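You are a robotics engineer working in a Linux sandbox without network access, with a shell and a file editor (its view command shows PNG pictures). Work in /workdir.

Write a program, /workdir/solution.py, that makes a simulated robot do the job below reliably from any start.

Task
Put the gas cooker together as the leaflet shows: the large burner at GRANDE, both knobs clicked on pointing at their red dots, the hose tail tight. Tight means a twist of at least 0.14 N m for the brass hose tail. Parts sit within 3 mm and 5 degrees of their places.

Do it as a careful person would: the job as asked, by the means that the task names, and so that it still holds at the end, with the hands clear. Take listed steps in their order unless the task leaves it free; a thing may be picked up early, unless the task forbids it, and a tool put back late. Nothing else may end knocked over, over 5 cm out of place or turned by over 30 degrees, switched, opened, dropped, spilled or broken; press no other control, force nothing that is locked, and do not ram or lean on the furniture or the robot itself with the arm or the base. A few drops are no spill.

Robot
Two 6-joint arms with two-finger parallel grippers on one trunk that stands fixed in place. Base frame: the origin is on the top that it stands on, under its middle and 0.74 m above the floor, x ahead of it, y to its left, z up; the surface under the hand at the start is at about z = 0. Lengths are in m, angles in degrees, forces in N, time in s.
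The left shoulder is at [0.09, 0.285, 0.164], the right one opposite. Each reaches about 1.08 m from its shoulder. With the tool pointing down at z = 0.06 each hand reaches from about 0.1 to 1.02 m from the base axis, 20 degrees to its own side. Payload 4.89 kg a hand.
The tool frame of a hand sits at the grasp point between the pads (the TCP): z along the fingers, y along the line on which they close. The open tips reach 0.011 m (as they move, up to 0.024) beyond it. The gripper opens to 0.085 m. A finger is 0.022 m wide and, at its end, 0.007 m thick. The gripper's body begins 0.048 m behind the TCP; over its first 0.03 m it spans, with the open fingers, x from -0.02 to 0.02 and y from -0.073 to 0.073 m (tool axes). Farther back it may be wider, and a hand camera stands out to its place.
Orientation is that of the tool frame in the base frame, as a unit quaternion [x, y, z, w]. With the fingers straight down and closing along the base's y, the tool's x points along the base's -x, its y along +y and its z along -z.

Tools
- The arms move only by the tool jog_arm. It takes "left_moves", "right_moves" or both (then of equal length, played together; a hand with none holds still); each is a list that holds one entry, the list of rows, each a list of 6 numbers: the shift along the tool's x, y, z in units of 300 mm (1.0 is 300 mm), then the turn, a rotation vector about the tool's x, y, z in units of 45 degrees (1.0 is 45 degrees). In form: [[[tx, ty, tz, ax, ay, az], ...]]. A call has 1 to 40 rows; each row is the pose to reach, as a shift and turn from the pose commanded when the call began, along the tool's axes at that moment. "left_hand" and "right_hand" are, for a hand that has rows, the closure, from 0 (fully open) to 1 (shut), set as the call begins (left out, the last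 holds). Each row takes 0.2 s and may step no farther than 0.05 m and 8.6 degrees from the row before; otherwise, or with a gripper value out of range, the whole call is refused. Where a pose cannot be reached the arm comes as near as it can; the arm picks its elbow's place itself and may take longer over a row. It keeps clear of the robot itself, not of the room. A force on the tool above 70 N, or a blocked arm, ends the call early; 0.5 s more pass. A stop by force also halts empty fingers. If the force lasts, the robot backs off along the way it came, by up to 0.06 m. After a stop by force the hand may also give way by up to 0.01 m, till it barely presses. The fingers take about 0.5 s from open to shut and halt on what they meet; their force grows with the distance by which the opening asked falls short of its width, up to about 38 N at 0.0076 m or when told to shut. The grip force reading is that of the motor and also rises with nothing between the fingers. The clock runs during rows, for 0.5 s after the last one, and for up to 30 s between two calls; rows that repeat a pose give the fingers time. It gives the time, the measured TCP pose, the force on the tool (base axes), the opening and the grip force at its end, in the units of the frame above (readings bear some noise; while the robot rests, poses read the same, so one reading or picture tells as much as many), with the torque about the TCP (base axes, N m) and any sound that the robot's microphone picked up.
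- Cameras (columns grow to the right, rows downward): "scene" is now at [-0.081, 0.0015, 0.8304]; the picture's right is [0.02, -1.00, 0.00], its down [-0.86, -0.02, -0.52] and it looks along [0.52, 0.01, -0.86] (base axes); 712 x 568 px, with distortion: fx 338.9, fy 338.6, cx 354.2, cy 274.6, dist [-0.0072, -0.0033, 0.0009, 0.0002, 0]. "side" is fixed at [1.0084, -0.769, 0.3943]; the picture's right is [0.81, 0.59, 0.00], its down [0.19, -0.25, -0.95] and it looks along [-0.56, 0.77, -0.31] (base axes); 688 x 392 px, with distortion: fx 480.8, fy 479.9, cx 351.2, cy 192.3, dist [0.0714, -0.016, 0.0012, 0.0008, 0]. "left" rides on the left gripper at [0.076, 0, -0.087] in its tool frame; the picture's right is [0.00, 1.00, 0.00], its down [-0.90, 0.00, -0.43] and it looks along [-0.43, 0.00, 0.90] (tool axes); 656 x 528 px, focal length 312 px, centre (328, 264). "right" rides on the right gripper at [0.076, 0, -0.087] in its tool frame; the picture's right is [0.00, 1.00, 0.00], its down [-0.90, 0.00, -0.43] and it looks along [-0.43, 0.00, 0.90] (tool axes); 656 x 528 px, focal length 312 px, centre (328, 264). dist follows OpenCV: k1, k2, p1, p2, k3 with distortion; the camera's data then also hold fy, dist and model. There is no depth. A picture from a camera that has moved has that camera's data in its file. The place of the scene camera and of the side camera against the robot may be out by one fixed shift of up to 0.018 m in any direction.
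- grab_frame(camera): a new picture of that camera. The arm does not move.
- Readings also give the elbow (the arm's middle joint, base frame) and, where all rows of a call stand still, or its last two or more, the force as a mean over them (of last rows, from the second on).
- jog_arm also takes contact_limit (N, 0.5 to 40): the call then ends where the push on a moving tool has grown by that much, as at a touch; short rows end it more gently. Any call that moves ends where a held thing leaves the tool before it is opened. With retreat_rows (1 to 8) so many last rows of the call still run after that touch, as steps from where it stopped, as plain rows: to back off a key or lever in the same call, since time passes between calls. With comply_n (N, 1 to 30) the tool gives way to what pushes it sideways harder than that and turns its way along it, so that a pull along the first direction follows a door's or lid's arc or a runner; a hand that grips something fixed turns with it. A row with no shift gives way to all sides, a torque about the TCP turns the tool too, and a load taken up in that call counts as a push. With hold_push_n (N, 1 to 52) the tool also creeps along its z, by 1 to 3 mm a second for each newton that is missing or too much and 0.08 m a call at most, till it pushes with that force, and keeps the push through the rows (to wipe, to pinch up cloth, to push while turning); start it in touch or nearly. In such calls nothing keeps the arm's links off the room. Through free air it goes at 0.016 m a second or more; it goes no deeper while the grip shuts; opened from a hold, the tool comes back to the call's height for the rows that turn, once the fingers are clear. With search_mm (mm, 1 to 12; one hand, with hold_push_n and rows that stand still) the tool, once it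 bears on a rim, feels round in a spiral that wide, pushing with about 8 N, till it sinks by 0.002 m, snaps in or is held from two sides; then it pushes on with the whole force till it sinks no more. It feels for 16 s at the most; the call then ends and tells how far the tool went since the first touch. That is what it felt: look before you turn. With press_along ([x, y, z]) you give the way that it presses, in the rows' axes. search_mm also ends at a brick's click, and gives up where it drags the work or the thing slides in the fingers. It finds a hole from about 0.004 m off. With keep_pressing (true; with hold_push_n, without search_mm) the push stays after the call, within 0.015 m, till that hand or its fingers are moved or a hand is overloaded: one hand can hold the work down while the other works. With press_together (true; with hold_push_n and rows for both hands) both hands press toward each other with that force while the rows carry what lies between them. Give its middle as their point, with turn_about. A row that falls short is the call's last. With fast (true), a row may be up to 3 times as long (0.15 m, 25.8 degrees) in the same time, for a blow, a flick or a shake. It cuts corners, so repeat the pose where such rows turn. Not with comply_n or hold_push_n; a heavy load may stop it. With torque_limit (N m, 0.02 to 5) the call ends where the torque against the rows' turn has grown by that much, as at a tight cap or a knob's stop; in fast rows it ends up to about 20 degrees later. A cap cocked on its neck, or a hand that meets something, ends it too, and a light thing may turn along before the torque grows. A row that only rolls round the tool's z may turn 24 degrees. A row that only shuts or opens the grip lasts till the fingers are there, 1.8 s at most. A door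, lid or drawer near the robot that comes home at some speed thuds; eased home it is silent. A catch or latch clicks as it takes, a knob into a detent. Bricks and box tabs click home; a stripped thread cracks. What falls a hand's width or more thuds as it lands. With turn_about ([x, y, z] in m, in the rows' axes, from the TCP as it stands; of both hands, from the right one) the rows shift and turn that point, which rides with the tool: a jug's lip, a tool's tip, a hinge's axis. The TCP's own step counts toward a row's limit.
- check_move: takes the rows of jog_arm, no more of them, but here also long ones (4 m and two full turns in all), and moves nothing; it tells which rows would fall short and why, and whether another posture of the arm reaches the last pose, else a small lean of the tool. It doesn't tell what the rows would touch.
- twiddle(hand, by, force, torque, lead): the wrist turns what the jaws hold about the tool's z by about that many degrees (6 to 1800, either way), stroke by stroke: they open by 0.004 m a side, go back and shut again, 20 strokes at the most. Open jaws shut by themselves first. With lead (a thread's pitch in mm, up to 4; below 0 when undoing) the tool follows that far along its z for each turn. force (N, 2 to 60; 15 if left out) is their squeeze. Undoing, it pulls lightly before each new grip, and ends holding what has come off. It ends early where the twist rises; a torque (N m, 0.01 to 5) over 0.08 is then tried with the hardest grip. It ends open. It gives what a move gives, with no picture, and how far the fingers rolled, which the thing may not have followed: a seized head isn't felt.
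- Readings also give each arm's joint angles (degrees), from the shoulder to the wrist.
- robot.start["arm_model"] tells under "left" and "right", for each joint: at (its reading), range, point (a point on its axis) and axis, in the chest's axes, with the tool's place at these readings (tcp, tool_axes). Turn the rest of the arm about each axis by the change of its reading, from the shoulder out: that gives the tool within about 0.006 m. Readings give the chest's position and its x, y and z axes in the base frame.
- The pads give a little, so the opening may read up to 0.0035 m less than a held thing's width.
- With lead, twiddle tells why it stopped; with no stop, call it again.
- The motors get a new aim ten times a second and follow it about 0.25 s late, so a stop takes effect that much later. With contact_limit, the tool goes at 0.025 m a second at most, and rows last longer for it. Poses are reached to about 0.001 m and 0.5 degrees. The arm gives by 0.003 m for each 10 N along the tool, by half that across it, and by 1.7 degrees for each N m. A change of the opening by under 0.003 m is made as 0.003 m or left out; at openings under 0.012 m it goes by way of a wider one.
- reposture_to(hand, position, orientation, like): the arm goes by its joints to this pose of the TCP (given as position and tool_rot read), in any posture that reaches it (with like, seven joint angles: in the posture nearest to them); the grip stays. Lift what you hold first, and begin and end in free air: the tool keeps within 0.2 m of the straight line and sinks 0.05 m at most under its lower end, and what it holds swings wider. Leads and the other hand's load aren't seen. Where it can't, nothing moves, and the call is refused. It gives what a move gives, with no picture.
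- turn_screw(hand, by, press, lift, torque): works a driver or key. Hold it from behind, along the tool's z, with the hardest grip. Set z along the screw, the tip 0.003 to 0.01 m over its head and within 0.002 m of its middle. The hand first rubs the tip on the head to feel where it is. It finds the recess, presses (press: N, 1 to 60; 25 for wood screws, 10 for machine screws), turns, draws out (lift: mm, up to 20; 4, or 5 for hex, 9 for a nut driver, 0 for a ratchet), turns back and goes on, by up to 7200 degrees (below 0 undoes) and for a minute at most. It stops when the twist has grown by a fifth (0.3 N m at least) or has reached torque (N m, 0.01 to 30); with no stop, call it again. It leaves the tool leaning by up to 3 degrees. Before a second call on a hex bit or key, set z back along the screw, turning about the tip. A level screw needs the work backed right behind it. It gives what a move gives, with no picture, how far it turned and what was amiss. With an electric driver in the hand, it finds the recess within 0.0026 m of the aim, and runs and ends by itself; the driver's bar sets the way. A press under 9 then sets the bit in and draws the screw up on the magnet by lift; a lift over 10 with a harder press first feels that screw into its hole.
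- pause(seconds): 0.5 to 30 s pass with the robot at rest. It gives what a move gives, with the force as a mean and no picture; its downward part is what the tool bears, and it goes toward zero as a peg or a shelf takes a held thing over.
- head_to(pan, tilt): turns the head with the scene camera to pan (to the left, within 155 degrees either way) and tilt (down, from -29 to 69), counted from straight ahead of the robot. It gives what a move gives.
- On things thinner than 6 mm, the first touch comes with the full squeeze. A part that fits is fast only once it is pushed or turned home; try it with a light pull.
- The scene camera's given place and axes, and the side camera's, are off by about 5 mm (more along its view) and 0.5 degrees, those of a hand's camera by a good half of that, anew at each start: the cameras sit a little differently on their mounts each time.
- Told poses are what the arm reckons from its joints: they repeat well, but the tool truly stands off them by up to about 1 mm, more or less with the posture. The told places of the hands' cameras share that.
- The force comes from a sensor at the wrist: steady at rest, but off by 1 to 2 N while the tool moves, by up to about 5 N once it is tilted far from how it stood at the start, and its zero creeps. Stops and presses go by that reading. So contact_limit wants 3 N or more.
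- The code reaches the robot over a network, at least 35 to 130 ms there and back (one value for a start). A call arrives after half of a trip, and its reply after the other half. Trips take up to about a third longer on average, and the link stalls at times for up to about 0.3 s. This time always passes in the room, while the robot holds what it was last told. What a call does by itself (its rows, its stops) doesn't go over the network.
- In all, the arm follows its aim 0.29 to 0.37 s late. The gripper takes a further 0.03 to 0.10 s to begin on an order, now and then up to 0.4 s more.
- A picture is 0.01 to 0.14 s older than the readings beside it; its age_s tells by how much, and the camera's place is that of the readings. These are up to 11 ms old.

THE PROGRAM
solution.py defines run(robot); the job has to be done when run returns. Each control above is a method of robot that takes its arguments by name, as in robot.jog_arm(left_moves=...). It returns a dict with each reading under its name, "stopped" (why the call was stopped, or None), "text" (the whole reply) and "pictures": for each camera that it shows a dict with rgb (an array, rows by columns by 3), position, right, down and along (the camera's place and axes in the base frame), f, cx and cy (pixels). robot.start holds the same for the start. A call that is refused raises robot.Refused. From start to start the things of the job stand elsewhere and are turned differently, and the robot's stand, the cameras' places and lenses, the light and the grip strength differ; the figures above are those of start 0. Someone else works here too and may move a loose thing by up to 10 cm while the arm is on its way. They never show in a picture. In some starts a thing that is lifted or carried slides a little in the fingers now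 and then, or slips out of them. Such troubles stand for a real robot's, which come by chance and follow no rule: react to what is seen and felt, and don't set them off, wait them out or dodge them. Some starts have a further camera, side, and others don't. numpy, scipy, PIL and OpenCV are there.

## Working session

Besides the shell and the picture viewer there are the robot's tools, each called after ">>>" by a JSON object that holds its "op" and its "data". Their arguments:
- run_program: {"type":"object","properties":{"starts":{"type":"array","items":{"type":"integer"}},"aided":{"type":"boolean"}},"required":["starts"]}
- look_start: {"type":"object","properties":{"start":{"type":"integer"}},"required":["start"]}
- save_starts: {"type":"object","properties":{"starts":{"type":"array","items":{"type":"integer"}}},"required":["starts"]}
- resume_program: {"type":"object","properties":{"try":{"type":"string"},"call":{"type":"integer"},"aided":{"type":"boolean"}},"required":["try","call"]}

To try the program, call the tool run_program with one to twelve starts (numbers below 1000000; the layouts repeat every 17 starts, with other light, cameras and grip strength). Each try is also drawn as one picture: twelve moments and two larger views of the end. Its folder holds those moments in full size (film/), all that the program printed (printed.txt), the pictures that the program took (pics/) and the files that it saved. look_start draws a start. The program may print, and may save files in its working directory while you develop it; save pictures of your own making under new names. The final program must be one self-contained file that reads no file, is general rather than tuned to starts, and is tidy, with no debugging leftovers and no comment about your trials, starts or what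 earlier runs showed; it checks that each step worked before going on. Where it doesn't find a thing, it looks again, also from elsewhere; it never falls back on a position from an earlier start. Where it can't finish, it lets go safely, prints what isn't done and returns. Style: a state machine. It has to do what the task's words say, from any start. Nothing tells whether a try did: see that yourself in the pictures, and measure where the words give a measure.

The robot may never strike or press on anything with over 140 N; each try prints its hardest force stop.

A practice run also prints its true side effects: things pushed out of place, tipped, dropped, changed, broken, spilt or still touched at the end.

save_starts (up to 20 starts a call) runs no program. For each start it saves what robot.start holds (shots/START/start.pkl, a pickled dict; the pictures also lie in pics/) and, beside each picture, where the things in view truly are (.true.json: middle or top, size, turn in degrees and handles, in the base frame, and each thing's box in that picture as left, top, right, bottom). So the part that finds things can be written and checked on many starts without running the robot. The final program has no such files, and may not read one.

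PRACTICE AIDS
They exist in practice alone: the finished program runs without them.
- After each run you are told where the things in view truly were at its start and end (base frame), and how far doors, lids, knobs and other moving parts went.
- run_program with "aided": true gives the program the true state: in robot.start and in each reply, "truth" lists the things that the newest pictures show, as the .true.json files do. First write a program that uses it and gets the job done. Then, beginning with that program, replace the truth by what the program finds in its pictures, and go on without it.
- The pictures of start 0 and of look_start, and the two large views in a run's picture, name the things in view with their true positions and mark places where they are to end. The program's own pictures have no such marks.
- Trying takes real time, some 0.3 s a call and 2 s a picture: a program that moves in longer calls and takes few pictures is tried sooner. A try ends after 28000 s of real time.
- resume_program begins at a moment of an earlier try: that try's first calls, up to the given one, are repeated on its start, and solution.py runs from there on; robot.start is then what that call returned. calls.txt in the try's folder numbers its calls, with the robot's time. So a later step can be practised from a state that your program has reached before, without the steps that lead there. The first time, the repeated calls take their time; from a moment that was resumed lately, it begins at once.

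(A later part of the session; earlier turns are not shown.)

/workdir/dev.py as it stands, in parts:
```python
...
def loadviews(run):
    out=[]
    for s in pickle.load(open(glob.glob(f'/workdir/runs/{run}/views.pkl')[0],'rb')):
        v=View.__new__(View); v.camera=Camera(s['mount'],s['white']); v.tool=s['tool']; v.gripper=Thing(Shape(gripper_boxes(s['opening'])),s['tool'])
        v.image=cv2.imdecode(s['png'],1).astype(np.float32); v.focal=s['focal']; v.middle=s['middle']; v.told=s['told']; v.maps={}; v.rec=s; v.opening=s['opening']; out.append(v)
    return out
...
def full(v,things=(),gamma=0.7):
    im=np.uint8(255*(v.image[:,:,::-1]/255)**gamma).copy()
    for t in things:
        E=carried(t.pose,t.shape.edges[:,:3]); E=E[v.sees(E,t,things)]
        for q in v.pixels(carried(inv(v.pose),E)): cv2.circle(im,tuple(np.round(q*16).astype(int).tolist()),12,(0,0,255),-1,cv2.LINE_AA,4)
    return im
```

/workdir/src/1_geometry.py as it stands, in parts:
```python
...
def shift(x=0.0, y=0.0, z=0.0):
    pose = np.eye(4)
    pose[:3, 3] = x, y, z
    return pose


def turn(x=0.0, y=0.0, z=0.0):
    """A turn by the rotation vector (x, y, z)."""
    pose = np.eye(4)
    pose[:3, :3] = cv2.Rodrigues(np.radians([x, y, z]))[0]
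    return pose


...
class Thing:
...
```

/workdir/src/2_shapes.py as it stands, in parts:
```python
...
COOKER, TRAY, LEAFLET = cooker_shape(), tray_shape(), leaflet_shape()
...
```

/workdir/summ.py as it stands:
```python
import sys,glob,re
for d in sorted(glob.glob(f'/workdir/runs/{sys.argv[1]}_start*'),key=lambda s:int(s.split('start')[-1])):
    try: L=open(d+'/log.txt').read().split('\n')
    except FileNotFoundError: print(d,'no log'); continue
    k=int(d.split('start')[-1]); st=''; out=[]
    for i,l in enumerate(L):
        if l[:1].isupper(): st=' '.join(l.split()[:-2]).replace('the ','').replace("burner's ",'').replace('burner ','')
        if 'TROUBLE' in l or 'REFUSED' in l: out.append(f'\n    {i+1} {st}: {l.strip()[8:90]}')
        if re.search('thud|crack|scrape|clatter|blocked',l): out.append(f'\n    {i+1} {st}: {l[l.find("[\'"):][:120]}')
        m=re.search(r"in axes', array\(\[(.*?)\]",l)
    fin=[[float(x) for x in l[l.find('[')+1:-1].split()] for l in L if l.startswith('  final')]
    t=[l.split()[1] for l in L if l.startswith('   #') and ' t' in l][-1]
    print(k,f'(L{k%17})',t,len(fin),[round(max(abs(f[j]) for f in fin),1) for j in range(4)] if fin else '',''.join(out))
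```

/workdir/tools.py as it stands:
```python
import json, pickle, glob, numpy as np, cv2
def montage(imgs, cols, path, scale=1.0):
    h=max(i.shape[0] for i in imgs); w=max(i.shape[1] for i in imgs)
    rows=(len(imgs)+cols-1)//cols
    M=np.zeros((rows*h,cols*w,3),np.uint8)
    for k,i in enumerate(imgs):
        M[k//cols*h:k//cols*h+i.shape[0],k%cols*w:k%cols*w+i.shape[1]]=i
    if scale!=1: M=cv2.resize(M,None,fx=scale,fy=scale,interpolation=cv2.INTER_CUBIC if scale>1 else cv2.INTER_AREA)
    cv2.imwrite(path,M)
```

>>> {"op": "run_program", "data": {"starts": [100,101,102,103,104,105,106,107,108,109,110,111]}}

```text
start 100: the program ran to its end; ended at 659 s after 300 calls; force stops 0; side effects: none; picture: runs/025_start100/film.png
truly, at the start (base frame, m): gas cooker body middle [0.498, 0.03, 0.04], turned 92.0 degrees; steel drip dish middle [0.574, -0.366, 0.01], turned 166.0 degrees; large burner head middle [0.525, -0.235, 0.017], turned 90.0 degrees; large brass flame ring middle [0.443, -0.235, 0.012], turned 90.0 degrees; large black burner cap middle [0.363, -0.235, 0.012], turned 90.0 degrees; black pan support middle [0.405, -0.354, 0.031], turned 90.0 degrees; steel drip dish middle [0.557, 0.39, 0.01], turned 90.0 degrees; small burner head middle [0.525, 0.275, 0.017], turned 90.0 degrees; small brass flame ring middle [0.467, 0.294, 0.012], turned -81.0 degrees; small black burner cap middle [0.363, 0.275, 0.012], turned 90.0 degrees; black pan support middle [0.405, 0.394, 0.031], turned 90.0 degrees; black cooker knob middle [0.605, -0.23, 0.015], turned 70.0 degrees; black cooker knob middle [0.605, 0.27, 0.015], turned 110.0 degrees; brass hose tail middle [0.627, 0.328, 0.023], turned 90.0 degrees; large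 burner tray middle [0.485, -0.31, 0.007], turned 90.0 degrees; small burner tray middle [0.485, 0.35, 0.007], turned 90.0 degrees
truly, at the end (base frame, m): gas cooker body middle [0.498, 0.03, 0.04], turned 92.0 degrees; steel drip dish middle [0.491, -0.058, 0.072], turned -163.0 degrees; large burner head middle [0.493, -0.058, 0.079], turned 122.0 degrees; large brass flame ring middle [0.492, -0.059, 0.092], turned 122.0 degrees; large black burner cap middle [0.492, -0.059, 0.1], turned 92.0 degrees; black pan support middle [0.493, -0.059, 0.093], turned 92.0 degrees; steel drip dish middle [0.486, 0.117, 0.072], turned 59.0 degrees; small burner head middle [0.486, 0.117, 0.079], turned 63.0 degrees; small brass flame ring middle [0.486, 0.117, 0.092], turned -109.0 degrees; small black burner cap middle [0.486, 0.117, 0.1], turned 62.0 degrees; black pan support middle [0.486, 0.118, 0.093], turned 92.0 degrees; black cooker knob middle [0.598, -0.012, 0.079], turned 92.0 degrees; black cooker knob middle [0.595, 0.078, 0.079], turned 92.0 degrees; brass hose tail middle [0.376, 0.156, 0.087], turned 64.0 degrees
approach, the hose tail: it has been moved
The cooker is put together.

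start 101: the program ran to its end; ended at 612 s after 290 calls; force stops 0; side effects: none; picture: runs/025_start101/film.png
truly, at the start (base frame, m): gas cooker body middle [0.483, 0.009, 0.04], turned 94.0 degrees; steel drip dish middle [0.557, -0.35, 0.01], turned 90.0 degrees; large burner head middle [0.525, -0.235, 0.017], turned 90.0 degrees; large brass flame ring middle [0.443, -0.235, 0.012], turned 90.0 degrees; large black burner cap middle [0.228, -0.261, 0.007], turned -34.0 degrees; black pan support middle [0.405, -0.354, 0.031], turned 90.0 degrees; steel drip dish middle [0.557, 0.39, 0.01], turned 90.0 degrees; small burner head middle [0.502, 0.264, 0.016], turned 157.0 degrees; small brass flame ring middle [0.443, 0.275, 0.012], turned 90.0 degrees; small black burner cap middle [0.267, 0.287, 0.007], turned -102.0 degrees; black pan support middle [0.425, 0.402, 0.031], turned 178.0 degrees; black cooker knob middle [0.605, -0.23, 0.015], turned 70.0 degrees; black cooker knob middle [0.605, 0.27, 0.015], turned 110.0 degrees; brass hose tail middle [0.627, 0.328, 0.023], turned 90.0 degrees; large burner tray middle [0.485, -0.31, 0.007], turned 90.0 degrees; small burner tray middle [0.485, 0.35, 0.007], turned 90.0 degrees
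truly, at the end (base frame, m): gas cooker body middle [0.483, 0.009, 0.04], turned 94.0 degrees; steel drip dish middle [0.48, -0.079, 0.072], turned 125.0 degrees; large burner head middle [0.48, -0.079, 0.079], turned 94.0 degrees; large brass flame ring middle [0.479, -0.079, 0.092], turned 94.0 degrees; large black burner cap middle [0.48, -0.079, 0.1], turned -30.0 degrees; black pan support middle [0.48, -0.079, 0.093], turned 94.0 degrees; steel drip dish middle [0.468, 0.097, 0.072], turned 65.0 degrees; small burner head middle [0.469, 0.096, 0.079], turned 131.0 degrees; small brass flame ring middle [0.469, 0.097, 0.092], turned 64.0 degrees; small black burner cap middle [0.468, 0.098, 0.1], turned -128.0 degrees; black pan support middle [0.469, 0.096, 0.093], turned 94.0 degrees; black cooker knob middle [0.585, -0.029, 0.079], turned 94.0 degrees; black cooker knob middle [0.579, 0.061, 0.079], turned 94.0 degrees; brass hose tail middle [0.358, 0.131, 0.087], turned 68.0 degrees
The cooker is put together.

start 102: the program ran to its end; ended at 669 s after 313 calls; force stops 0; side effects: none; picture: runs/025_start102/film.png
truly, at the start (base frame, m): gas cooker body middle [0.502, -0.023, 0.04], turned 93.0 degrees; steel drip dish middle [0.573, -0.388, 0.01], turned 93.0 degrees; large burner head middle [0.535, -0.275, 0.017], turned 93.0 degrees; large brass flame ring middle [0.453, -0.28, 0.012], turned 93.0 degrees; large black burner cap middle [0.258, -0.308, 0.007], turned -151.0 degrees; black pan support middle [0.422, -0.401, 0.031], turned 93.0 degrees; steel drip dish middle [0.557, 0.34, 0.01], turned 90.0 degrees; small burner head middle [0.504, 0.243, 0.016], turned -57.0 degrees; small brass flame ring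 middle [0.443, 0.225, 0.012], turned 90.0 degrees; small black burner cap middle [0.302, 0.229, 0.009], turned 156.0 degrees; black pan support middle [0.405, 0.344, 0.031], turned 90.0 degrees; black cooker knob middle [0.615, -0.266, 0.015], turned 73.0 degrees; black cooker knob middle [0.605, 0.22, 0.015], turned 110.0 degrees; brass hose tail middle [0.627, 0.278, 0.023], turned 90.0 degrees; small burner tray middle [0.485, 0.3, 0.007], turned 90.0 degrees; large burner tray middle [0.499, -0.352, 0.007], turned 93.0 degrees
truly, at the end (base frame, m): gas cooker body middle [0.502, -0.023, 0.04], turned 94.0 degrees; steel drip dish middle [0.498, -0.111, 0.072], turned 126.0 degrees; large burner head middle [0.499, -0.112, 0.079], turned 127.0 degrees; large brass flame ring middle [0.499, -0.112, 0.092], turned 127.0 degrees; large black burner cap middle [0.499, -0.112, 0.1], turned -117.0 degrees; black pan support middle [0.499, -0.112, 0.093], turned 94.0 degrees; steel drip dish middle [0.487, 0.064, 0.072], turned 64.0 degrees; small burner head middle [0.487, 0.064, 0.079], turned -83.0 degrees; small brass flame ring middle [0.487, 0.064, 0.092], turned 63.0 degrees; small black burner cap middle [0.487, 0.064, 0.1], turned 129.0 degrees; black pan support middle [0.488, 0.064, 0.093], turned 93.0 degrees; black cooker knob middle [0.603, -0.062, 0.079], turned 94.0 degrees; black cooker knob middle [0.598, 0.028, 0.079], turned 94.0 degrees; brass hose tail middle [0.377, 0.099, 0.087], turned 10.0 degrees
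The cooker is put together.

start 103: the program ran to its end; ended at 638 s after 296 calls; force stops 0; side effects: none; picture: runs/025_start103/film.png
truly, at the start (base frame, m): gas cooker body middle [0.5, -0.044, 0.04], turned 89.0 degrees; steel drip dish middle [0.541, -0.385, 0.01], turned 81.0 degrees; large burner head middle [0.525, -0.285, 0.017], turned 90.0 degrees; large brass flame ring middle [0.443, -0.285, 0.012], turned 90.0 degrees; large black burner cap middle [0.251, -0.292, 0.007], turned 142.0 degrees; black pan support middle [0.405, -0.404, 0.031], turned 90.0 degrees; steel drip dish middle [0.563, 0.326, 0.01], turned 91.0 degrees; small burner head middle [0.51, 0.183, 0.016], turned -101.0 degrees; small brass flame ring middle [0.452, 0.208, 0.012], turned 91.0 degrees; small black burner cap middle [0.35, 0.209, 0.013], turned 75.0 degrees; black pan support middle [0.411, 0.326, 0.031], turned 91.0 degrees; black cooker knob middle [0.605, -0.28, 0.015], turned 70.0 degrees; black cooker knob middle [0.614, 0.207, 0.015], turned 111.0 degrees; brass hose tail middle [0.635, 0.266, 0.023], turned 91.0 degrees; small burner tray middle [0.493, 0.284, 0.007], turned 91.0 degrees; large burner tray middle [0.485, -0.36, 0.007], turned 90.0 degrees
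truly, at the end (base frame, m): gas cooker body middle [0.5, -0.044, 0.04], turned 89.0 degrees; steel drip dish middle [0.49, -0.133, 0.072], turned 110.0 degrees; large burner head middle [0.49, -0.132, 0.079], turned 120.0 degrees; large brass flame ring middle [0.489, -0.132, 0.092], turned 119.0 degrees; large black burner cap middle [0.49, -0.132, 0.1], turned 142.0 degrees; black pan support middle [0.489, -0.132, 0.093], turned 89.0 degrees; steel drip dish middle [0.491, 0.044, 0.072], turned 61.0 degrees; small burner head middle [0.492, 0.044, 0.079], turned -132.0 degrees; small brass flame ring middle [0.492, 0.044, 0.092], turned 61.0 degrees; small black burner cap middle [0.491, 0.044, 0.1], turned 75.0 degrees; black pan support middle [0.491, 0.044, 0.093], turned 89.0 degrees; black cooker knob middle [0.598, -0.09, 0.079], turned 89.0 degrees; black cooker knob middle [0.599, 0.0, 0.079], turned 89.0 degrees; brass hose tail middle [0.384, 0.087, 0.087], turned 65.0 degrees
take, the large burner's pan support: the fingers did not close on it
The cooker is put together.

start 104: the program ran to its end; ended at 702 s after 313 calls; force stops 0; side effects: none; picture: runs/025_start104/film.png
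truly, at the start (base frame, m): gas cooker body middle [0.468, -0.04, 0.04], turned 92.0 degrees; steel drip dish middle [0.569, -0.417, 0.01], turned 58.0 degrees; large burner head middle [0.525, -0.285, 0.017], turned 90.0 degrees; large brass flame ring middle [0.443, -0.285, 0.012], turned 90.0 degrees; large black burner cap middle [0.363, -0.285, 0.012], turned 90.0 degrees; black pan support middle [0.405, -0.404, 0.031], turned 90.0 degrees; steel drip dish middle [0.557, 0.34, 0.01], turned 90.0 degrees; small burner head middle [0.545, 0.234, 0.016], turned -155.0 degrees; small brass flame ring middle [0.42, 0.246, 0.012], turned -171.0 degrees; small black burner cap middle [0.334, 0.225, 0.013], turned -10.0 degrees; black pan support middle [0.405, 0.344, 0.031], turned 90.0 degrees; black cooker knob middle [0.605, -0.28, 0.015], turned 70.0 degrees; black cooker knob middle [0.605, 0.22, 0.015], turned 110.0 degrees; brass hose tail middle [0.627, 0.278, 0.023], turned 90.0 degrees; large burner tray middle [0.485, -0.36, 0.007], turned 90.0 degrees; small burner tray middle [0.485, 0.3, 0.007], turned 90.0 degrees
truly, at the end (base frame, m): gas cooker body middle [0.468, -0.04, 0.04], turned 92.0 degrees; steel drip dish middle [0.456, 0.048, 0.072], turned 121.0 degrees; large burner head middle [0.462, -0.129, 0.079], turned 127.0 degrees; large brass flame ring middle [0.462, -0.129, 0.092], turned 122.0 degrees; large black burner cap middle [0.463, -0.129, 0.1], turned 92.0 degrees; black pan support middle [0.456, 0.047, 0.093], turned -178.0 degrees; steel drip dish middle [0.463, -0.128, 0.072], turned 34.0 degrees; small burner head middle [0.455, 0.048, 0.079], turned 177.0 degrees; small brass flame ring middle [0.456, 0.048, 0.092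], turned 157.0 degrees; small black burner cap middle [0.456, 0.047, 0.1], turned -38.0 degrees; black pan support middle [0.463, -0.128, 0.093], turned 2.0 degrees; black cooker knob middle [0.565, 0.009, 0.079], turned 92.0 degrees; black cooker knob middle [0.568, -0.081, 0.079], turned 92.0 degrees; brass hose tail middle [0.346, 0.086, 0.087], turned 74.0 degrees
truly, parts that move: brown mailer left inner wall turns from 90 (shut) to 0 (open) degrees: 0 at the start, 0 to 0 on the way, 0 at the end
find, the large burner head: it is not where it was seen
The cooker is put together.

start 105: the program ran to its end; ended at 697 s after 312 calls; force stops 0; side effects: none; picture: runs/025_start105/film.png
truly, at the start (base frame, m): gas cooker body middle [0.457, -0.033, 0.04], turned -85.0 degrees; steel drip dish middle [0.557, -0.4, 0.01], turned 90.0 degrees; large burner head middle [0.525, -0.285, 0.017], turned 90.0 degrees; large brass flame ring middle [0.443, -0.285, 0.012], turned 90.0 degrees; large black burner cap middle [0.363, -0.285, 0.012], turned 90.0 degrees; black pan support middle [0.405, -0.404, 0.031], turned 90.0 degrees; steel drip dish middle [0.557, 0.34, 0.01], turned 90.0 degrees; small burner head middle [0.501, 0.199, 0.016], turned -8.0 degrees; small brass flame ring middle [0.443, 0.225, 0.012], turned 90.0 degrees; small black burner cap middle [0.306, 0.255, 0.009], turned -87.0 degrees; black pan support middle [0.405, 0.344, 0.031], turned 90.0 degrees; black cooker knob middle [0.605, -0.28, 0.015], turned 70.0 degrees; black cooker knob middle [0.605, 0.22, 0.015], turned 110.0 degrees; brass hose tail middle [0.627, 0.278, 0.023], turned 90.0 degrees; small burner tray middle [0.485, 0.3, 0.007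], turned 90.0 degrees; large burner tray middle [0.485, -0.36, 0.007], turned 90.0 degrees
truly, at the end (base frame, m): gas cooker body middle [0.457, -0.033, 0.04], turned -85.0 degrees; steel drip dish middle [0.459, 0.056, 0.072], turned 125.0 degrees; large burner head middle [0.459, 0.056, 0.079], turned 125.0 degrees; large brass flame ring middle [0.459, 0.055, 0.092], turned 125.0 degrees; large black burner cap middle [0.459, 0.055, 0.1], turned 125.0 degrees; black pan support middle [0.459, 0.056, 0.093], turned -176.0 degrees; steel drip dish middle [0.474, -0.12, 0.072], turned 34.0 degrees; small burner head middle [0.473, -0.12, 0.079], turned -36.0 degrees; small brass flame ring middle [0.473, -0.12, 0.092], turned 65.0 degrees; small black burner cap middle [0.474, -0.12, 0.1], turned -113.0 degrees; black pan support middle [0.473, -0.12, 0.093], turned 4.0 degrees; black cooker knob middle [0.355, 0.004, 0.079], turned -86.0 degrees; black cooker knob middle [0.362, -0.085, 0.079], turned -85.0 degrees; brass hose tail middle [0.584, -0.153, 0.087], turned 68.0 degrees
truly, parts that move: brown mailer front wall turns from 90 (shut) to 0 (open) degrees: 0 at the start, 0 to 0 on the way, 0 at the end
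survey: the cooker or the leaflet is not to be seen
The cooker is put together.

start 106: the program ran to its end; ended at 708 s after 333 calls; force stops 0; side effects: none; picture: runs/025_start106/film.png
truly, at the start (base frame, m): gas cooker body middle [0.508, -0.081, 0.04], turned 3.0 degrees; steel drip dish middle [0.562, -0.497, 0.01], turned 91.0 degrees; large burner head middle [0.527, -0.383, 0.017], turned 91.0 degrees; large brass flame ring middle [0.446, -0.385, 0.012], turned 91.0 degrees; large black burner cap middle [0.247, -0.429, 0.007], turned 43.0 degrees; black pan support middle [0.41, -0.505, 0.031], turned 91.0 degrees; steel drip dish middle [0.568, 0.233, 0.01], turned 91.0 degrees; small burner head middle [0.538, 0.118, 0.017], turned 91.0 degrees; small brass flame ring middle [0.456, 0.116, 0.012], turned 91.0 degrees; small black burner cap middle [0.279, 0.139, 0.007], turned 23.0 degrees; black pan support middle [0.416, 0.235, 0.031], turned 91.0 degrees; black cooker knob middle [0.607, -0.376, 0.015], turned 71.0 degrees; black cooker knob middle [0.618, 0.114, 0.015], turned 111.0 degrees; brass hose tail middle [0.639, 0.172, 0.023], turned 91.0 degrees; large burner tray middle [0.489, -0.459, 0.007], turned 91.0 degrees; small burner tray middle [0.496, 0.192, 0.007], turned 91.0 degrees
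truly, at the end (base frame, m): gas cooker body middle [0.508, -0.081, 0.04], turned 4.0 degrees; steel drip dish middle [0.419, -0.077, 0.072], turned 155.0 degrees; large burner head middle [0.419, -0.077, 0.079], turned 125.0 degrees; large brass flame ring middle [0.419, -0.077, 0.092], turned 124.0 degrees; large black burner cap middle [0.419, -0.077, 0.1], turned 105.0 degrees; black pan support middle [0.419, -0.077, 0.093], turned -176.0 degrees; steel drip dish middle [0.595, -0.066, 0.072], turned 64.0 degrees; small burner head middle [0.595, -0.066, 0.079], turned 64.0 degrees; small brass flame ring middle [0.595, -0.066, 0.092], turned 62.0 degrees; small black burner cap middle [0.595, -0.066, 0.1], turned -6.0 degrees; black pan support middle [0.595, -0.066, 0.093], turned 94.0 degrees; black cooker knob middle [0.469, -0.182, 0.079], turned 4.0 degrees; black cooker knob middle [0.559, -0.177, 0.079], turned 4.0 degrees; brass hose tail middle [0.63, 0.044, 0.087], turned 66.0 degrees
take, the small flame ring: the fingers did not close on it
The cooker is put together.

start 107: the program ran to its end; ended at 619 s after 294 calls; force stops 0; side effects: none; picture: runs/025_start107/film.png
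truly, at the start (base frame, m): gas cooker body middle [0.466, -0.024, 0.04], turned 87.0 degrees; steel drip dish middle [0.557, -0.4, 0.01], turned 90.0 degrees; large burner head middle [0.525, -0.285, 0.017], turned 90.0 degrees; large brass flame ring middle [0.423, -0.288, 0.012], turned -99.0 degrees; large black burner cap middle [0.303, -0.296, 0.01], turned 108.0 degrees; black pan support middle [0.405, -0.404, 0.031], turned 90.0 degrees; steel drip dish middle [0.557, 0.34, 0.01], turned 90.0 degrees; small burner head middle [0.525, 0.225, 0.017], turned 90.0 degrees; small brass flame ring middle [0.443, 0.225, 0.012], turned 90.0 degrees; small black burner cap middle [0.363, 0.225, 0.012], turned 90.0 degrees; black pan support middle [0.405, 0.344, 0.031], turned 90.0 degrees; black cooker knob middle [0.605, -0.28, 0.015], turned 70.0 degrees; black cooker knob middle [0.605, 0.22, 0.015], turned 110.0 degrees; brass hose tail middle [0.627, 0.278, 0.023], turned 90.0 degrees; small burner tray middle [0.485, 0.3, 0.007], turned 90.0 degrees; large burner tray middle [0.485, -0.36, 0.007], turned 90.0 degrees
truly, at the end (base frame, m): gas cooker body middle [0.466, -0.024, 0.04], turned 87.0 degrees; steel drip dish middle [0.451, -0.111, 0.072], turned 117.0 degrees; large burner head middle [0.452, -0.111, 0.079], turned 116.0 degrees; large brass flame ring middle [0.452, -0.112, 0.092], turned -74.0 degrees; large black burner cap middle [0.452, -0.112, 0.1], turned 132.0 degrees; black pan support middle [0.452, -0.112, 0.093], turned 87.0 degrees; steel drip dish middle [0.461, 0.065, 0.072], turned 56.0 degrees; small burner head middle [0.462, 0.064, 0.079], turned 57.0 degrees; small brass flame ring middle [0.462, 0.065, 0.092],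 turned 57.0 degrees; small black burner cap middle [0.462, 0.064, 0.1], turned 57.0 degrees; black pan support middle [0.462, 0.064, 0.093], turned 87.0 degrees; black cooker knob middle [0.562, -0.074, 0.079], turned 87.0 degrees; black cooker knob middle [0.567, 0.015, 0.079], turned 87.0 degrees; brass hose tail middle [0.356, 0.112, 0.087], turned 57.0 degrees
approach, the small flame ring: it has been moved
The cooker is put together.

start 108: the program ran to its end; ended at 645 s after 287 calls; force stops 0; side effects: none; picture: runs/025_start108/film.png
truly, at the start (base frame, m): gas cooker body middle [0.506, -0.077, 0.04], turned 177.0 degrees; steel drip dish middle [0.557, -0.4, 0.01], turned 90.0 degrees; large burner head middle [0.525, -0.285, 0.017], turned 90.0 degrees; large brass flame ring middle [0.443, -0.285, 0.012], turned 90.0 degrees; large black burner cap middle [0.363, -0.285, 0.012], turned 90.0 degrees; black pan support middle [0.405, -0.404, 0.031], turned 90.0 degrees; steel drip dish middle [0.557, 0.34, 0.01], turned 90.0 degrees; small burner head middle [0.488, 0.228, 0.016], turned -31.0 degrees; small brass flame ring middle [0.504, 0.162, 0.008], turned -176.0 degrees; small black burner cap middle [0.344, 0.205, 0.013], turned 85.0 degrees; black pan support middle [0.405, 0.344, 0.031], turned 90.0 degrees; black cooker knob middle [0.605, -0.28, 0.015], turned 70.0 degrees; black cooker knob middle [0.605, 0.22, 0.015], turned 110.0 degrees; brass hose tail middle [0.627, 0.278, 0.023], turned 90.0 degrees; small burner tray middle [0.485, 0.3, 0.007], turned 90.0 degrees; large burner tray middle [0.485, -0.36, 0.007], turned 90.0 degrees
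truly, at the end (base frame, m): gas cooker body middle [0.506, -0.077, 0.04], turned 177.0 degrees; steel drip dish middle [0.594, -0.091, 0.072], turned 117.0 degrees; large burner head middle [0.593, -0.09, 0.079], turned 117.0 degrees; large brass flame ring middle [0.594, -0.091, 0.092], turned 117.0 degrees; large black burner cap middle [0.594, -0.09, 0.1], turned 87.0 degrees; black pan support middle [0.594, -0.091, 0.093], turned 88.0 degrees; steel drip dish middle [0.417, -0.082, 0.072], turned 28.0 degrees; small burner head middle [0.418, -0.081, 0.079], turned -63.0 degrees; small brass flame ring middle [0.417, -0.082, 0.092], turned 153.0 degrees; small black burner cap middle [0.417, -0.082, 0.1], turned 52.0 degrees; black pan support middle [0.417, -0.082, 0.093], turned -3.0 degrees; black cooker knob middle [0.556, 0.02, 0.079], turned 177.0 degrees; black cooker knob middle [0.466, 0.024, 0.079], turned 177.0 degrees; brass hose tail middle [0.37, -0.187, 0.087], turned 30.0 degrees
The cooker is put together.

start 109: the program ran to its end; ended at 628 s after 296 calls; force stops 0; side effects: none; picture: runs/025_start109/film.png
truly, at the start (base frame, m): gas cooker body middle [0.461, -0.044, 0.04], turned 88.0 degrees; steel drip dish middle [0.557, -0.4, 0.01], turned 90.0 degrees; large burner head middle [0.525, -0.285, 0.017], turned 90.0 degrees; large brass flame ring middle [0.443, -0.285, 0.012], turned 90.0 degrees; large black burner cap middle [0.301, -0.322, 0.01], turned -96.0 degrees; black pan support middle [0.405, -0.404, 0.031], turned 90.0 degrees; steel drip dish middle [0.563, 0.342, 0.01], turned 91.0 degrees; small burner head middle [0.531, 0.204, 0.017], turned 44.0 degrees; small brass flame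 ring middle [0.459, 0.233, 0.012], turned -75.0 degrees; small black burner cap middle [0.386, 0.24, 0.011], turned -63.0 degrees; black pan support middle [0.411, 0.342, 0.031], turned 91.0 degrees; black cooker knob middle [0.605, -0.28, 0.015], turned 70.0 degrees; black cooker knob middle [0.614, 0.223, 0.015], turned 111.0 degrees; brass hose tail middle [0.635, 0.281, 0.023], turned 91.0 degrees; small burner tray middle [0.492, 0.3, 0.007], turned 91.0 degrees; large burner tray middle [0.485, -0.36, 0.007], turned 90.0 degrees
truly, at the end (base frame, m): gas cooker body middle [0.461, -0.044, 0.04], turned 88.0 degrees; steel drip dish middle [0.449, -0.132, 0.072], turned 118.0 degrees; large burner head middle [0.449, -0.132, 0.079], turned 118.0 degrees; large brass flame ring middle [0.449, -0.132, 0.092], turned 119.0 degrees; large black burner cap middle [0.45, -0.132, 0.1], turned -69.0 degrees; black pan support middle [0.45, -0.132, 0.093], turned 88.0 degrees; steel drip dish middle [0.454, 0.044, 0.072], turned 59.0 degrees; small burner head middle [0.455, 0.044, 0.079], turned 13.0 degrees; small brass flame ring middle [0.455, 0.044, 0.092], turned -107.0 degrees; small black burner cap middle [0.455, 0.043, 0.1], turned -93.0 degrees; black pan support middle [0.455, 0.044, 0.093], turned 88.0 degrees; black cooker knob middle [0.558, -0.092, 0.079], turned 88.0 degrees; black cooker knob middle [0.561, -0.002, 0.079], turned 89.0 degrees; brass hose tail middle [0.348, 0.089, 0.087], turned 61.0 degrees
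The cooker is put together.

start 110: the program ran to its end; ended at 1251 s after 483 calls; force stops 0; side effects: none; picture: runs/025_start110/film.png
truly, at the start (base frame, m): gas cooker body middle [0.509, -0.026, 0.04], turned 94.0 degrees; steel drip dish middle [0.557, -0.4, 0.01], turned 90.0 degrees; large burner head middle [0.525, -0.285, 0.017], turned 90.0 degrees; large brass flame ring middle [0.443, -0.285, 0.012], turned 90.0 degrees; large black burner cap middle [0.259, -0.308, 0.007], turned 70.0 degrees; black pan support middle [0.405, -0.404, 0.031], turned 90.0 degrees; steel drip dish middle [0.557, 0.34, 0.01], turned 90.0 degrees; small burner head middle [0.525, 0.225, 0.017], turned 90.0 degrees; small brass flame ring middle [0.423, 0.244, 0.012], turned 151.0 degrees; small black burner cap middle [0.344, 0.21, 0.011], turned -13.0 degrees; black pan support middle [0.405, 0.344, 0.031], turned 90.0 degrees; black cooker knob middle [0.605, -0.28, 0.015], turned 70.0 degrees; black cooker knob middle [0.605, 0.22, 0.015], turned 110.0 degrees; brass hose tail middle [0.627, 0.278, 0.023], turned 90.0 degrees; small burner tray middle [0.485, 0.3, 0.007], turned 90.0 degrees; large burner tray middle [0.485, -0.36, 0.007], turned 90.0 degrees
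truly, at the end (base frame, m): gas cooker body middle [0.509, -0.026, 0.04], turned 94.0 degrees; steel drip dish middle [0.507, -0.114, 0.072], turned 124.0 degrees; large burner head middle [0.506, -0.115, 0.079], turned 125.0 degrees; large brass flame ring middle [0.506, -0.114, 0.092], turned 129.0 degrees; large black burner cap middle [0.506, -0.115, 0.1], turned 102.0 degrees; black pan support middle [0.506, -0.114, 0.093], turned 95.0 degrees; steel drip dish middle [0.493, 0.061, 0.072], turned 64.0 degrees; small burner head middle [0.493, 0.061, 0.079], turned 65.0 degrees; small brass flame ring middle [0.493, 0.061, 0.092], turned 125.0 degrees; small black burner cap middle [0.493, 0.061, 0.1], turned -4.0 degrees; black pan support middle [0.493, 0.061, 0.093], turned 95.0 degrees; black cooker knob middle [0.611, -0.063, 0.079], turned 94.0 degrees; black cooker knob middle [0.604, 0.026, 0.079], turned 95.0 degrees; brass hose tail middle [0.382, 0.094, 0.087], turned 71.0 degrees
take, the large burner's drip dish: the fingers did not close on it
The cooker is put together.

start 111: the program ran to its end; ended at 621 s after 300 calls; force stops 0; side effects: none; picture: runs/025_start111/film.png
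truly, at the start (base frame, m): gas cooker body middle [0.471, -0.023, 0.04], turned 93.0 degrees; steel drip dish middle [0.554, -0.402, 0.01], turned 88.0 degrees; large burner head middle [0.526, -0.286, 0.017], turned 88.0 degrees; large brass flame ring middle [0.444, -0.284, 0.012], turned 88.0 degrees; large black burner cap middle [0.364, -0.281, 0.012], turned 88.0 degrees; black pan support middle [0.402, -0.402, 0.031], turned 88.0 degrees; steel drip dish middle [0.557, 0.34, 0.01], turned 90.0 degrees; small burner head middle [0.525, 0.225, 0.017], turned 90.0 degrees; small brass flame ring middle [0.443, 0.225, 0.012], turned 90.0 degrees; small black burner cap middle [0.274, 0.259, 0.007], turned 158.0 degrees; black pan support middle [0.405, 0.344, 0.031], turned 90.0 degrees; black cooker knob middle [0.606, -0.284, 0.015], turned 68.0 degrees; black cooker knob middle [0.605, 0.22, 0.015], turned 110.0 degrees; brass hose tail middle [0.627, 0.278, 0.023], turned 90.0 degrees; small burner tray middle [0.485, 0.3, 0.007], turned 90.0 degrees; large burner tray middle [0.483, -0.36, 0.007], turned 88.0 degrees
truly, at the end (base frame, m): gas cooker body middle [0.471, -0.023, 0.04], turned 93.0 degrees; steel drip dish middle [0.467, -0.112, 0.072], turned 121.0 degrees; large burner head middle [0.466, -0.111, 0.079], turned 121.0 degrees; large brass flame ring middle [0.466, -0.112, 0.092], turned 121.0 degrees; large black burner cap middle [0.467, -0.112, 0.1], turned 90.0 degrees; black pan support middle [0.466, -0.112, 0.093], turned 93.0 degrees; steel drip dish middle [0.458, 0.064, 0.072], turned 63.0 degrees; small burner head middle [0.458, 0.065, 0.079], turned 63.0 degrees; small brass flame ring middle [0.458, 0.065, 0.092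], turned 64.0 degrees; small black burner cap middle [0.458, 0.065, 0.1], turned 132.0 degrees; black pan support middle [0.458, 0.064, 0.093], turned 93.0 degrees; black cooker knob middle [0.572, -0.063, 0.079], turned 93.0 degrees; black cooker knob middle [0.568, 0.027, 0.079], turned 93.0 degrees; brass hose tail middle [0.348, 0.101, 0.087], turned -21.0 degrees
take, the small flame ring: the fingers did not close on it
The cooker is put together.
```

```bash
cd /workdir; python3 summ.py 025; grep -n "^[A-Z]" runs/025_start110/log.txt | cut -c1-60 | awk '{printf "%s | ", $0} END {print ""}' | sed 's/the //g; s/burner.s //g; s/burner //g' | cut -c1-4500
```

```text
100 (L15) t659 13 [0.8, 0.6, 2.2, 0.4] 
    563 APPROACH hose tail: it has been moved
101 (L16) t612 13 [1.2, 0.4, 1.2, 0.9] 
102 (L0) t669 13 [1.1, 0.6, 1.8, 0.4] 
103 (L1) t638 13 [0.7, 0.5, 1.0, 0.6] 
    408 TAKE large pan support: the fingers did not close on it
104 (L2) t702 13 [1.1, 0.5, 0.9, 0.3] 
    209 FIND large head: it is not where it was seen
105 (L3) t697 13 [1.4, 1.1, 1.2, 0.5] 
    15 SURVEY: the cooker or the leaflet is not to be seen
106 (L4) t708 13 [0.7, 0.6, 0.6, 0.3] 
    350 TAKE small flame ring: the fingers did not close on it
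107 (L5) t619 13 [0.9, 1.4, 2.8, 1.0] 
    290 APPROACH small flame ring: it has been moved
108 (L6) t645 13 [1.0, 0.9, 1.4, 1.6] 
109 (L7) t628 13 [1.0, 0.9, 2.1, 0.3] 
110 (L8) t1251 13 [0.8, 0.6, 0.8, 0.2] 
    342 TAKE large drip dish: the fingers did not close on it
111 (L9) t621 13 [1.2, 0.8, 0.8, 0.4] 
    297 TAKE small flame ring: the fingers did not close on it
1:SURVEY  cpu 0 | 98:NEXT  cpu 39 | 179:SEEK small cap cpu 64 | 216:NEXT small cap cpu 149 | 217:SLIDE large drip dish cpu 150 | 230:NEXT large drip dish cpu 152 | 232:FIND large drip dish cpu 153 | 240:NEXT large drip dish cpu 153 | 241:SEEK small cap cpu 153 | 323:NEXT small cap cpu 340 | 325:FIND large drip dish cpu 340 | 330:APPROACH large drip dish cpu 340 | 337:TAKE large drip dish cpu 342 | 343:RECOVER large drip dish cpu 342 | 345:NEXT large drip dish cpu 342 | 346:FIND large drip dish cpu 342 | 351:APPROACH large drip dish cpu 343 | 358:TAKE large drip dish cpu 345 | 364:CARRY large drip dish cpu 345 | 367:SET large drip dish cpu 345 | 375:RELEASE large drip dish cpu 346 | 378:CHECK large drip dish cpu 346 | 384:NEXT large drip dish cpu 346 | 386:FIND small drip dish cpu 346 | 393:APPROACH small drip dish cpu 347 | 400:TAKE small drip dish cpu 349 | 405:CARRY small drip dish cpu 349 | 408:SET small drip dish cpu 349 | 416:RELEASE small drip dish cpu 349 | 419:CHECK small drip dish cpu 349 | 425:NEXT small drip dish cpu 349 | 426:FIND small head cpu 350 | 432:APPROACH small head cpu 350 | 439:TAKE small head cpu 351 | 445:CARRY small head cpu 351 | 448:SET small head cpu 351 | 456:RELEASE small head cpu 352 | 459:CHECK small head cpu 352 | 465:NEXT small head cpu 352 | 467:FIND large head cpu 352 | 473:APPROACH large head cpu 353 | 480:TAKE large head cpu 354 | 485:CARRY large head cpu 354 | 488:SET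 large head cpu 355 | 496:RELEASE large head cpu 355 | 499:CHECK large head cpu 355 | 505:NEXT large head cpu 355 | 506:FIND large flame ring cpu 355 | 511:APPROACH large flame ring cpu 356 | 518:TAKE large flame ring cpu 357 | 523:CARRY large flame ring cpu 357 | 526:SET large flame ring cpu 358 | 535:RELEASE large flame ring cpu 358 | 538:CHECK large flame ring cpu 358 | 544:NEXT large flame ring cpu 358 | 547:FIND small flame ring cpu 359 | 553:APPROACH small flame ring cpu 359 | 560:TAKE small flame ring cpu 360 | 565:CARRY small flame ring cpu 360 | 568:SET small flame ring cpu 360 | 577:RELEASE small flame ring cpu 361 | 580:CHECK small flame ring cpu 361 | 586:NEXT small flame ring cpu 361 | 587:FIND small cap cpu 361 | 592:APPROACH small cap cpu 364 | 599:TAKE small cap cpu 374 | 604:CARRY small cap cpu 374 | 607:SET small cap cpu 374 | 616:RELEASE small cap cpu 374 | 619:CHECK small cap cpu 374 | 625:NEXT small cap cpu 374 | 627:FIND large cap cpu 375 | 631:APPROACH large cap cpu 375 | 638:TAKE large cap cpu 376 | 643:CARRY large cap cpu 376 | 645:SET large cap cpu 376 | 654:RELEASE large cap cpu 376 | 657:CHECK large cap cpu 376 | 663:NEXT large cap cpu 377 | 664:FIND large pan support cpu 377 | 668:APPROACH large pan support cpu 377 | 675:TAKE large pan support cpu 379 | 680:CARRY large pan support cpu 379 | 683:SET large pan support cpu 379 | 692:RELEASE large pan support cpu 380 | 695:CHECK large pan support cpu 380 | 701:NEXT large pan support cpu 381 | 703:FIND small pan support cpu 381 | 707:APPROACH small pan support cpu 381 | 714:TAKE small pan support cpu 383 | 719:CARRY small pan support cpu 383 | 722:SET small pan support cpu 383 | 730:RELEASE small pan support cpu 384 | 733:CHECK small pan support cpu 384 | 739:NEXT small pan support cpu 384 | 741:FIND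 large knob cpu 384 | 745:APPROACH large knob cpu 385 | 752:TAKE large knob cpu 386 | 757:CARRY large knob cpu 386 | 760:SET large knob cpu 386 | 769:CLICK large knob cpu 386 | 773:RELEASE large knob cpu 386 | 776:CHECK large knob cpu 386 | 782:NEXT large knob cpu 387 | 784:FIND small knob cpu 387 | 789:APPROACH small knob cpu 387 | 796:TAKE small knob cpu 388 | 801:CARRY small knob cpu 388 | 804:SET small knob cpu 388 | 813:CLICK small knob cpu 389 | 816:RELEASE small knob cpu 389 | 819:CHECK small knob cpu 389 | 825:NEXT small knob cpu 389 | 826:FIND hose tail cpu 389 | 830:APPROACH hose tail cpu 389 | 837:TAKE hose tail cpu 390 | 842:CARRY hose tail cpu 390 | 846:SET hose tail cpu 390 | 854:SCREW hose tail cpu 391 | 858:RELEASE hose tail cpu 391 | 861:CHECK hose tail cpu 391 | 866:NEXT hose tail cpu 391 | 867:INSPECT  cpu 391 | 885:NEXT  cpu 394 | 886:SLIDE  cpu 394 | 898:NEXT  cpu 400 | 899:LEAVE  cpu 400 | 901:END cpu 399.89331732799997 [] | 
```

```bash
cd /workdir && sed -n 1,40p runs/025_start105/log.txt | cut -c1-220
```

```text
SURVEY  cpu 0
   #1 t3 jog l n8 {'left_hand': 0.0} [329.8 250.2 599.6] F [0.4, -0.4, -0.2] Tz -0.01 w 85.3 pan 7.3 j7 7.3 
   #2 t4 jog r n4 {'right_hand': 0.0} [508.  -29.3 415.7] F [-0.3, -1.1, -0.1] Tz -0.04 w 85.3 pan 26.1 j7 25.7 
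   #3 look 0
     fit cooker 0.71 v1 (434.7,-36.0,0.0) y-85.1 t0.0 moved [ 3.7 -5.5  0.  -0.  -0.   1.9]
     fit  0.16 v1 (327.4,-27.8,-0.0) y12.0 t0.0 moved [-7.9 -3.9 -0.  -0.   0.  -3. ]
   #4 t7 jog r n3 {'right_hand': 0.0} [578.2 -60.7 416.3] F [-0.8, -0.4, -0.1] Tz -0.04 w 85.3 pan 20.9 j7 20.5 
   #5 look 1
     fit cooker 0.73 v1 (434.3,-36.4,0.0) y-85.1 t0.0 moved [ 4.1 -5.9  0.  -0.   0.   2. ]
     fit  0.04 v1 (395.3,-46.5,-0.0) y15.8 t0.0 moved [-4.6  0.7 -0.  -0.  -0.   0.8]
   #6 t9 jog r n4 {'right_hand': 0.0} [467.6 -89.9 415.6] F [0.1, 0.1, 0.8] Tz 0.0 w 85.3 pan 22.3 j7 21.9 
   #7 look 2
     fit cooker 0.74 v1 (434.3,-35.9,0.0) y-85.1 t0.0 moved [ 3.6 -5.9  0.  -0.   0.   2. ]
     fit  0.24 v1 (317.6,-41.3,-0.0) y4.8 t0.0 moved [-3.8  5.1 -0.  -0.   0.  -1.2]
  TROUBLE the cooker or the leaflet is not to be seen
RECOVER  cpu 3
SURVEY  cpu 3
   #8 t12 jog r n3 {'right_hand': 0.0} [508.5 -29.7 415.6] F [-0.1, -0.8, 0.0] Tz -0.05 w 85.3 pan 26.0 j7 25.5 
   #9 look 3
     fit cooker 0.68 v1 (435.0,-36.2,0.0) y-85.1 t0.0 moved [ 3.9 -5.3  0.  -0.  -0.   2. ]
     fit  0.42 v1 (258.1,-25.7,-0.0) y-0.2 t0.0 moved [ 2.1 -3.7 -0.  -0.   0.  -0.2]
   #10 t16 jog r n10 {'right_hand': 0.0} [472.2 -72.3 177.4] F [0.1, 0.1, 0.0] Tz 0.0 w 85.3 pan 25.1 j7 -44.7 
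   #11 look 4
   #12 t18 jog r n8 {'right_hand': 0.0} [410.3 -77.1 153.8] F [0.0, 0.2, -0.3] Tz -0.01 w 85.3 pan 29.5 j7 9.1 
   #13 look 5
   #14 t21 jog r n11 {'right_hand': 0.0} [ 506.9 -107.6  247.4] F [-0.6, -1.2, 0.2] Tz -0.12 w 85.3 pan 11.7 j7 54.3 
   #15 look 6
   #16 t24 jog r n7 {'right_hand': 0.0} [ 479.2 -125.   154.6] F [0.7, -0.3, -0.2] Tz -0.02 w 85.3 pan 26.7 j7 97.0 
   #17 look 7
   #18 t27 jog r n11 {'right_hand': 0.0} [ 393.7 -113.4  176.6] F [0.1, -0.2, 0.1] Tz 0.0 w 85.3 pan 23.6 j7 163.9 
   #19 look 8
     fit  0.17 v1 (314.8,-34.7,0.0) y5.0 t0.0 moved [-6.6  6.   0.  -0.   0.  -1. ]
   #20 t32 jog r n19 {'right_hand': 0.0} [ 328.3 -249.9  599.9] F [0.7, 0.1, 0.5] Tz -0.01 w 85.3 pan 7.6 j7 7.9 
   #21 t35 jog l n10 {'left_hand': 0.0} [507.7  29.8 416.3] F [0.2, 0.4, 0.1] Tz 0.02 w 85.3 pan 26.0 j7 25.7 
   #22 look 9
     fit cooker 0.60 v1 (440.8,-33.9,-0.0) y-85.9 t0.0 moved [ 1.9  0.7 -0.  -0.   0.   1.1]
     fit  0.80 v1 (293.2,-40.1,-0.0) y-2.3 t0.0 moved [ 1.2 -0.  -0.   0.  -0.   0.7]
   #23 t39 jog l n10 {'left_hand': 0.0} [467.4   5.6 177.2] F [0.0, 0.2, 0.8] Tz 0.01 w 85.3 pan 31.6 j7 -38.3 
   #24 look 10
   #25 t42 jog l n8 {'left_hand': 0.0} [409.8  -0.2 153.4] F [0.6, -0.4, 0.6] Tz -0.01 w 85.3 pan 38.0 j7 17.5 
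```

```bash
cd /workdir && cat > t33.py <<'EOF'
from dev import *
V=loadviews('025_start105')
L=Thing(LEAFLET,shift(293.2,-40.1)@turn(z=-2.3))
ims=[full(V[i],[L]) for i in (0,1,2,9)]
cv2.imwrite('view/a.png',np.vstack([np.hstack(ims[:2]),np.hstack(ims[2:])]))
EOF
python3 t33.py; sed -n 105,274p src/3_vision.py
```

```text
    def edge_map(self, blur):
        """Per pixel the doubled angle of the edge there, as a vector of length 0 (no edge) to 1."""
        if blur not in self.maps:
            smooth = cv2.GaussianBlur(np.sqrt(self.image + 8), (0, 0), blur)
            du, dv = (cv2.Sobel(smooth, cv2.CV_32F, *order) * (blur / 8) for order in ((1, 0), (0, 1)))
            uu, vv, uv = (du * du).sum(2), (dv * dv).sum(2), (du * dv).sum(2)
            self.maps[blur] = np.dstack([uu - vv, 2 * uv]) / (uu + vv + 0.12)[..., None]
        return self.maps[blur]

    def colour_map(self, colour):
        """Per pixel how well it suits a colour, from 0 to 1."""
        if colour not in self.maps:
            ratio = np.log((self.image + 4) / (self.camera.white + 4))
            tone = np.dstack([ratio[..., 1], ratio[..., 0] - ratio[..., 1], ratio[..., 2] - ratio[..., 1]])
            off = (tone - np.clip(tone, *COLOURS[colour])) / COLOUR_SOFTNESS
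            self.maps[colour] = np.exp(-(off ** 2).sum(2)).astype(np.float32)
        return self.maps[colour]

    def edge_fit(self, local, directions, blur):
        normal = self.across(local, directions)
        doubled = sampled(self.edge_map(blur), self.pixels(local))
        u, v = normal[..., 0], normal[..., 1]
        return doubled[..., 0] * (u * u - v * v) + doubled[..., 1] * 2 * u * v

    def find_edges(self, edges, span):
        """Seeks each edge within span pixels across it. Gives its place, its normal and a weight."""
        local = moved(inv(self.pose), edges)
        expected, normal = self.pixels(local[:, :3]), self.across(local[:, :3], local[:, 3:])
        offsets = np.arange(-span - 1, span + 1.01, 0.5)
        line = expected[:, None] + normal[:, None] * offsets[:, None]
        along = (normal[:, ::-1] * (-1, 1))[:, None]
        profile = sum(sampled(self.image, line + k * along, cv2.INTER_CUBIC) for k in (-1, 0, 1)) / 3
        slope = norm(profile[:, 2:] - profile[:, :-2], axis=2)
        before, here, after, offsets = slope[:, :-2], slope[:, 1:-1], slope[:, 2:], offsets[2:-2]
        merit = ((here > before) & (here >= after)) * np.sqrt(here) * np.exp(-(offsets / span) ** 2)
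        best = np.arange(len(edges)), merit.argmax(1)
        before, here, after = before[best], here[best], after[best]
        offset = offsets[best[1]] + 0.25 * (before - after) / np.minimum(before - 2 * here + after, -1e-3)
        weight = (merit[best] > 0) * np.clip((here - 4) / 16, 0, 1)
        return expected + normal * np.clip(offset, -span, span)[:, None], normal, weight


def colour_scores(spots, view, places):
    """How well the picture's colours suit the spots, shifted to each of the places."""
    inward = inv(view.pose)
    origins = carried(inward, places).astype(np.float32)[:, None]
    score = np.zeros(len(places), np.float32)
    for colour, points in spots:
        pixels = view.pixels(origins + (points @ inward[:3, :3].T).astype(np.float32))
        score += (sampled(view.colour_map(colour), pixels) * view.within(pixels)).mean(1) / len(spots)
    return score


def edge_scores(edges, view, places, blur):
    """How well the picture shows the edges, shifted to each of the places."""
    inward = inv(view.pose)
    edges = (edges.reshape(-1, 3) @ inward[:3, :3].T).reshape(-1, 6).astype(np.float32)
    local = carried(inward, places).astype(np.float32)[:, None] + edges[:, :3]
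    return (view.edge_fit(local, edges[:, 3:], blur) * view.within(view.pixels(local))).mean(1)


def grid(x, y, heights, spacing):
    axes = [np.arange(low, high + spacing / 2, spacing) for low, high in (x, y)]
    return np.stack(np.meshgrid(*axes, heights), -1).reshape(-1, 3)


def scores(shape, view, places, attitudes, spacing, count):
    """How well a picture shows a shape in each attitude at each place; edges count only where the colours suit."""
    eye = view.pose[:3, 3] - places.mean(0)
    blur = float(np.clip(np.round(0.6 * spacing * view.focal / norm(eye)), 1, 4))
    looks = [features(Thing(shape, attitude), eye) for attitude in attitudes]
    colour = np.array([colour_scores(spots, view, places) for _, spots in looks])
    least = max(0.15, np.sort(colour, axis=None)[-min(colour.size, 6000 * count)])
    score = np.zeros_like(colour)
    for k, (edges, _) in enumerate(looks):
        kept = colour[k] >= least
        if kept.any():
            score[k, kept] = np.sqrt(colour[k, kept]) * edge_scores(edges, view, places[kept], blur)
    return score


def scan(shape, views, places, attitudes, spacing, count=1):
    """The best distinct poses of a shape among all pairs of places (so far apart) and attitudes."""
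    score, poses = sum(scores(shape, view, places, attitudes, spacing, count) for view in views), []
    while len(poses) < count and score.max() > 0:
        k, n = np.unravel_index(score.argmax(), score.shape)
        poses.append(shift(*places[n]) @ attitudes[k])
        score[:, norm(places[:, :2] - places[n, :2], axis=1) < 0.6 * shape.size] = 0
    return poses


def agreement(thing, views, others):
    """How well each edge in sight shows in the pictures, and how well the thing's colours suit, from 0 to 1."""
    fits, suits = [], [[] for _ in thing.shape.spots]
    for view in views:
        local = moved(inv(view.pose) @ thing.pose, view.edges_seen(thing, others))[None]
        fits += list(view.edge_fit(local[..., :3], local[..., 3:], 1.0)[0]) if local.size else []
        for suit, (colour, points) in zip(suits, thing.shape.spots):
            points = carried(thing.pose, points)
            pixels = view.pixels(carried(inv(view.pose), points))[None]
            suit += list(sampled(view.colour_map(colour), pixels)[0, view.sees(points, thing, others)])
    if len(fits) < min(0.15 * (~thing.shape.rounded).sum(), FEWEST_EDGES) or not any(suits):
        return np.zeros(1), 0.0
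    return np.array(fits), np.mean([np.mean(suit) for suit in suits if suit]) / thing.shape.clarity


def match(thing, views, others=()):
    """How well the pictures show a thing at its pose, from 0 to about 1."""
    fits, suit = agreement(thing, views, others)
    return max(fits.mean(), 0) * suit


def evidence(thing, views, others):
    """How much in the pictures speaks for a pose: every edge that shows adds to it, however faintly."""
    fits, suit = agreement(thing, views, others)
    return (fits - 0.2).sum() * suit


def refine(thing, views, slack, others=(), spans=(4, 2.5, 1.5), axes=None, mount_slack=None):
    """Moves a thing till its edges lie on those in the pictures.

    slack tells how far it is likely to be off, as a shift and a turn in the given axes, or else its own.
    With mount_slack, the mount of the camera that took the pictures is fitted along with it.
    """
    camera, first_pose, first_mount = views[0].camera, thing.pose, views[0].camera.mount
    scale = np.r_[slack, [] if mount_slack is None else mount_slack]
    state = np.zeros(len(scale))
    axes = first_pose if axes is None else axes
    in_axes = inv(axes) @ first_pose

    def adopt(values):
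        thing.pose = axes @ step((values * scale)[:6]) @ in_axes
        if mount_slack is not None:
            camera.mount = first_mount @ step((values * scale)[6:])

    def misses(values):
        adopt(values)
        return np.concatenate([((view.pixels(carried(inv(view.pose) @ thing.pose, points)) - found) * normal).sum(1)
                               for view, points, found, normal, _ in marks])

    shown = [(view, view.edges_seen(thing, others)) for view in views]
    shown = [(view, seen) for view, seen in shown if len(seen)]
    for span in np.repeat(spans, 2) if shown else ():
        marks = [(view, seen[:, :3], *view.find_edges(moved(thing.pose, seen), span)) for view, seen in shown]
        weight, miss = np.concatenate([mark[-1] for mark in marks]), misses(state)
        slopes = np.transpose([(misses(state + 0.01 * unit) - miss) / 0.01 for unit in np.eye(len(state))])
        change = np.zeros(len(state))
        for _ in range(4):
            trust = slopes.T * (0.5 * weight / (1 + ((miss + slopes @ change) / (0.35 * span)) ** 2))
            change = -np.linalg.solve(trust @ slopes + np.eye(len(state)), trust @ miss + state)
        state = state + change
        adopt(state)


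def best_fit(guesses, views, slack, others, spans, axes=None):
    """Refines each guess at a thing's pose. Gives the best one's score, and that guess."""
    for guess in guesses:
        refine(guess, views, slack, others, spans, axes)
    return max(((match(guess, views, others), guess) for guess in guesses), key=lambda fit: fit[0], default=(0.0, None))



def polish(thing, views, others):
    """The best fit of a thing, tilt and all, round about its pose. Gives the score and the fitted thing."""
    shape, middle = thing.shape, shift(*thing.shape.middle)
    turns = [*dots(0, 0, 1), *dots(12, 0, 6), *dots(24, 0, 10), *((0, 0, yaw) for yaw in range(30, shape.period, 30))]
    guesses = [Thing(shape, thing.pose @ middle @ turn(*vector) @ inv(middle)) for vector in turns]
    slack = (3, 3, 3, 8, 8, 8 if shape.period else 0.01)
    _, best = best_fit(guesses, views, slack, others, (4, 2.5, 1.5))
    return best_fit([best], views, slack, others, (4, 2.5, 1.5))
```

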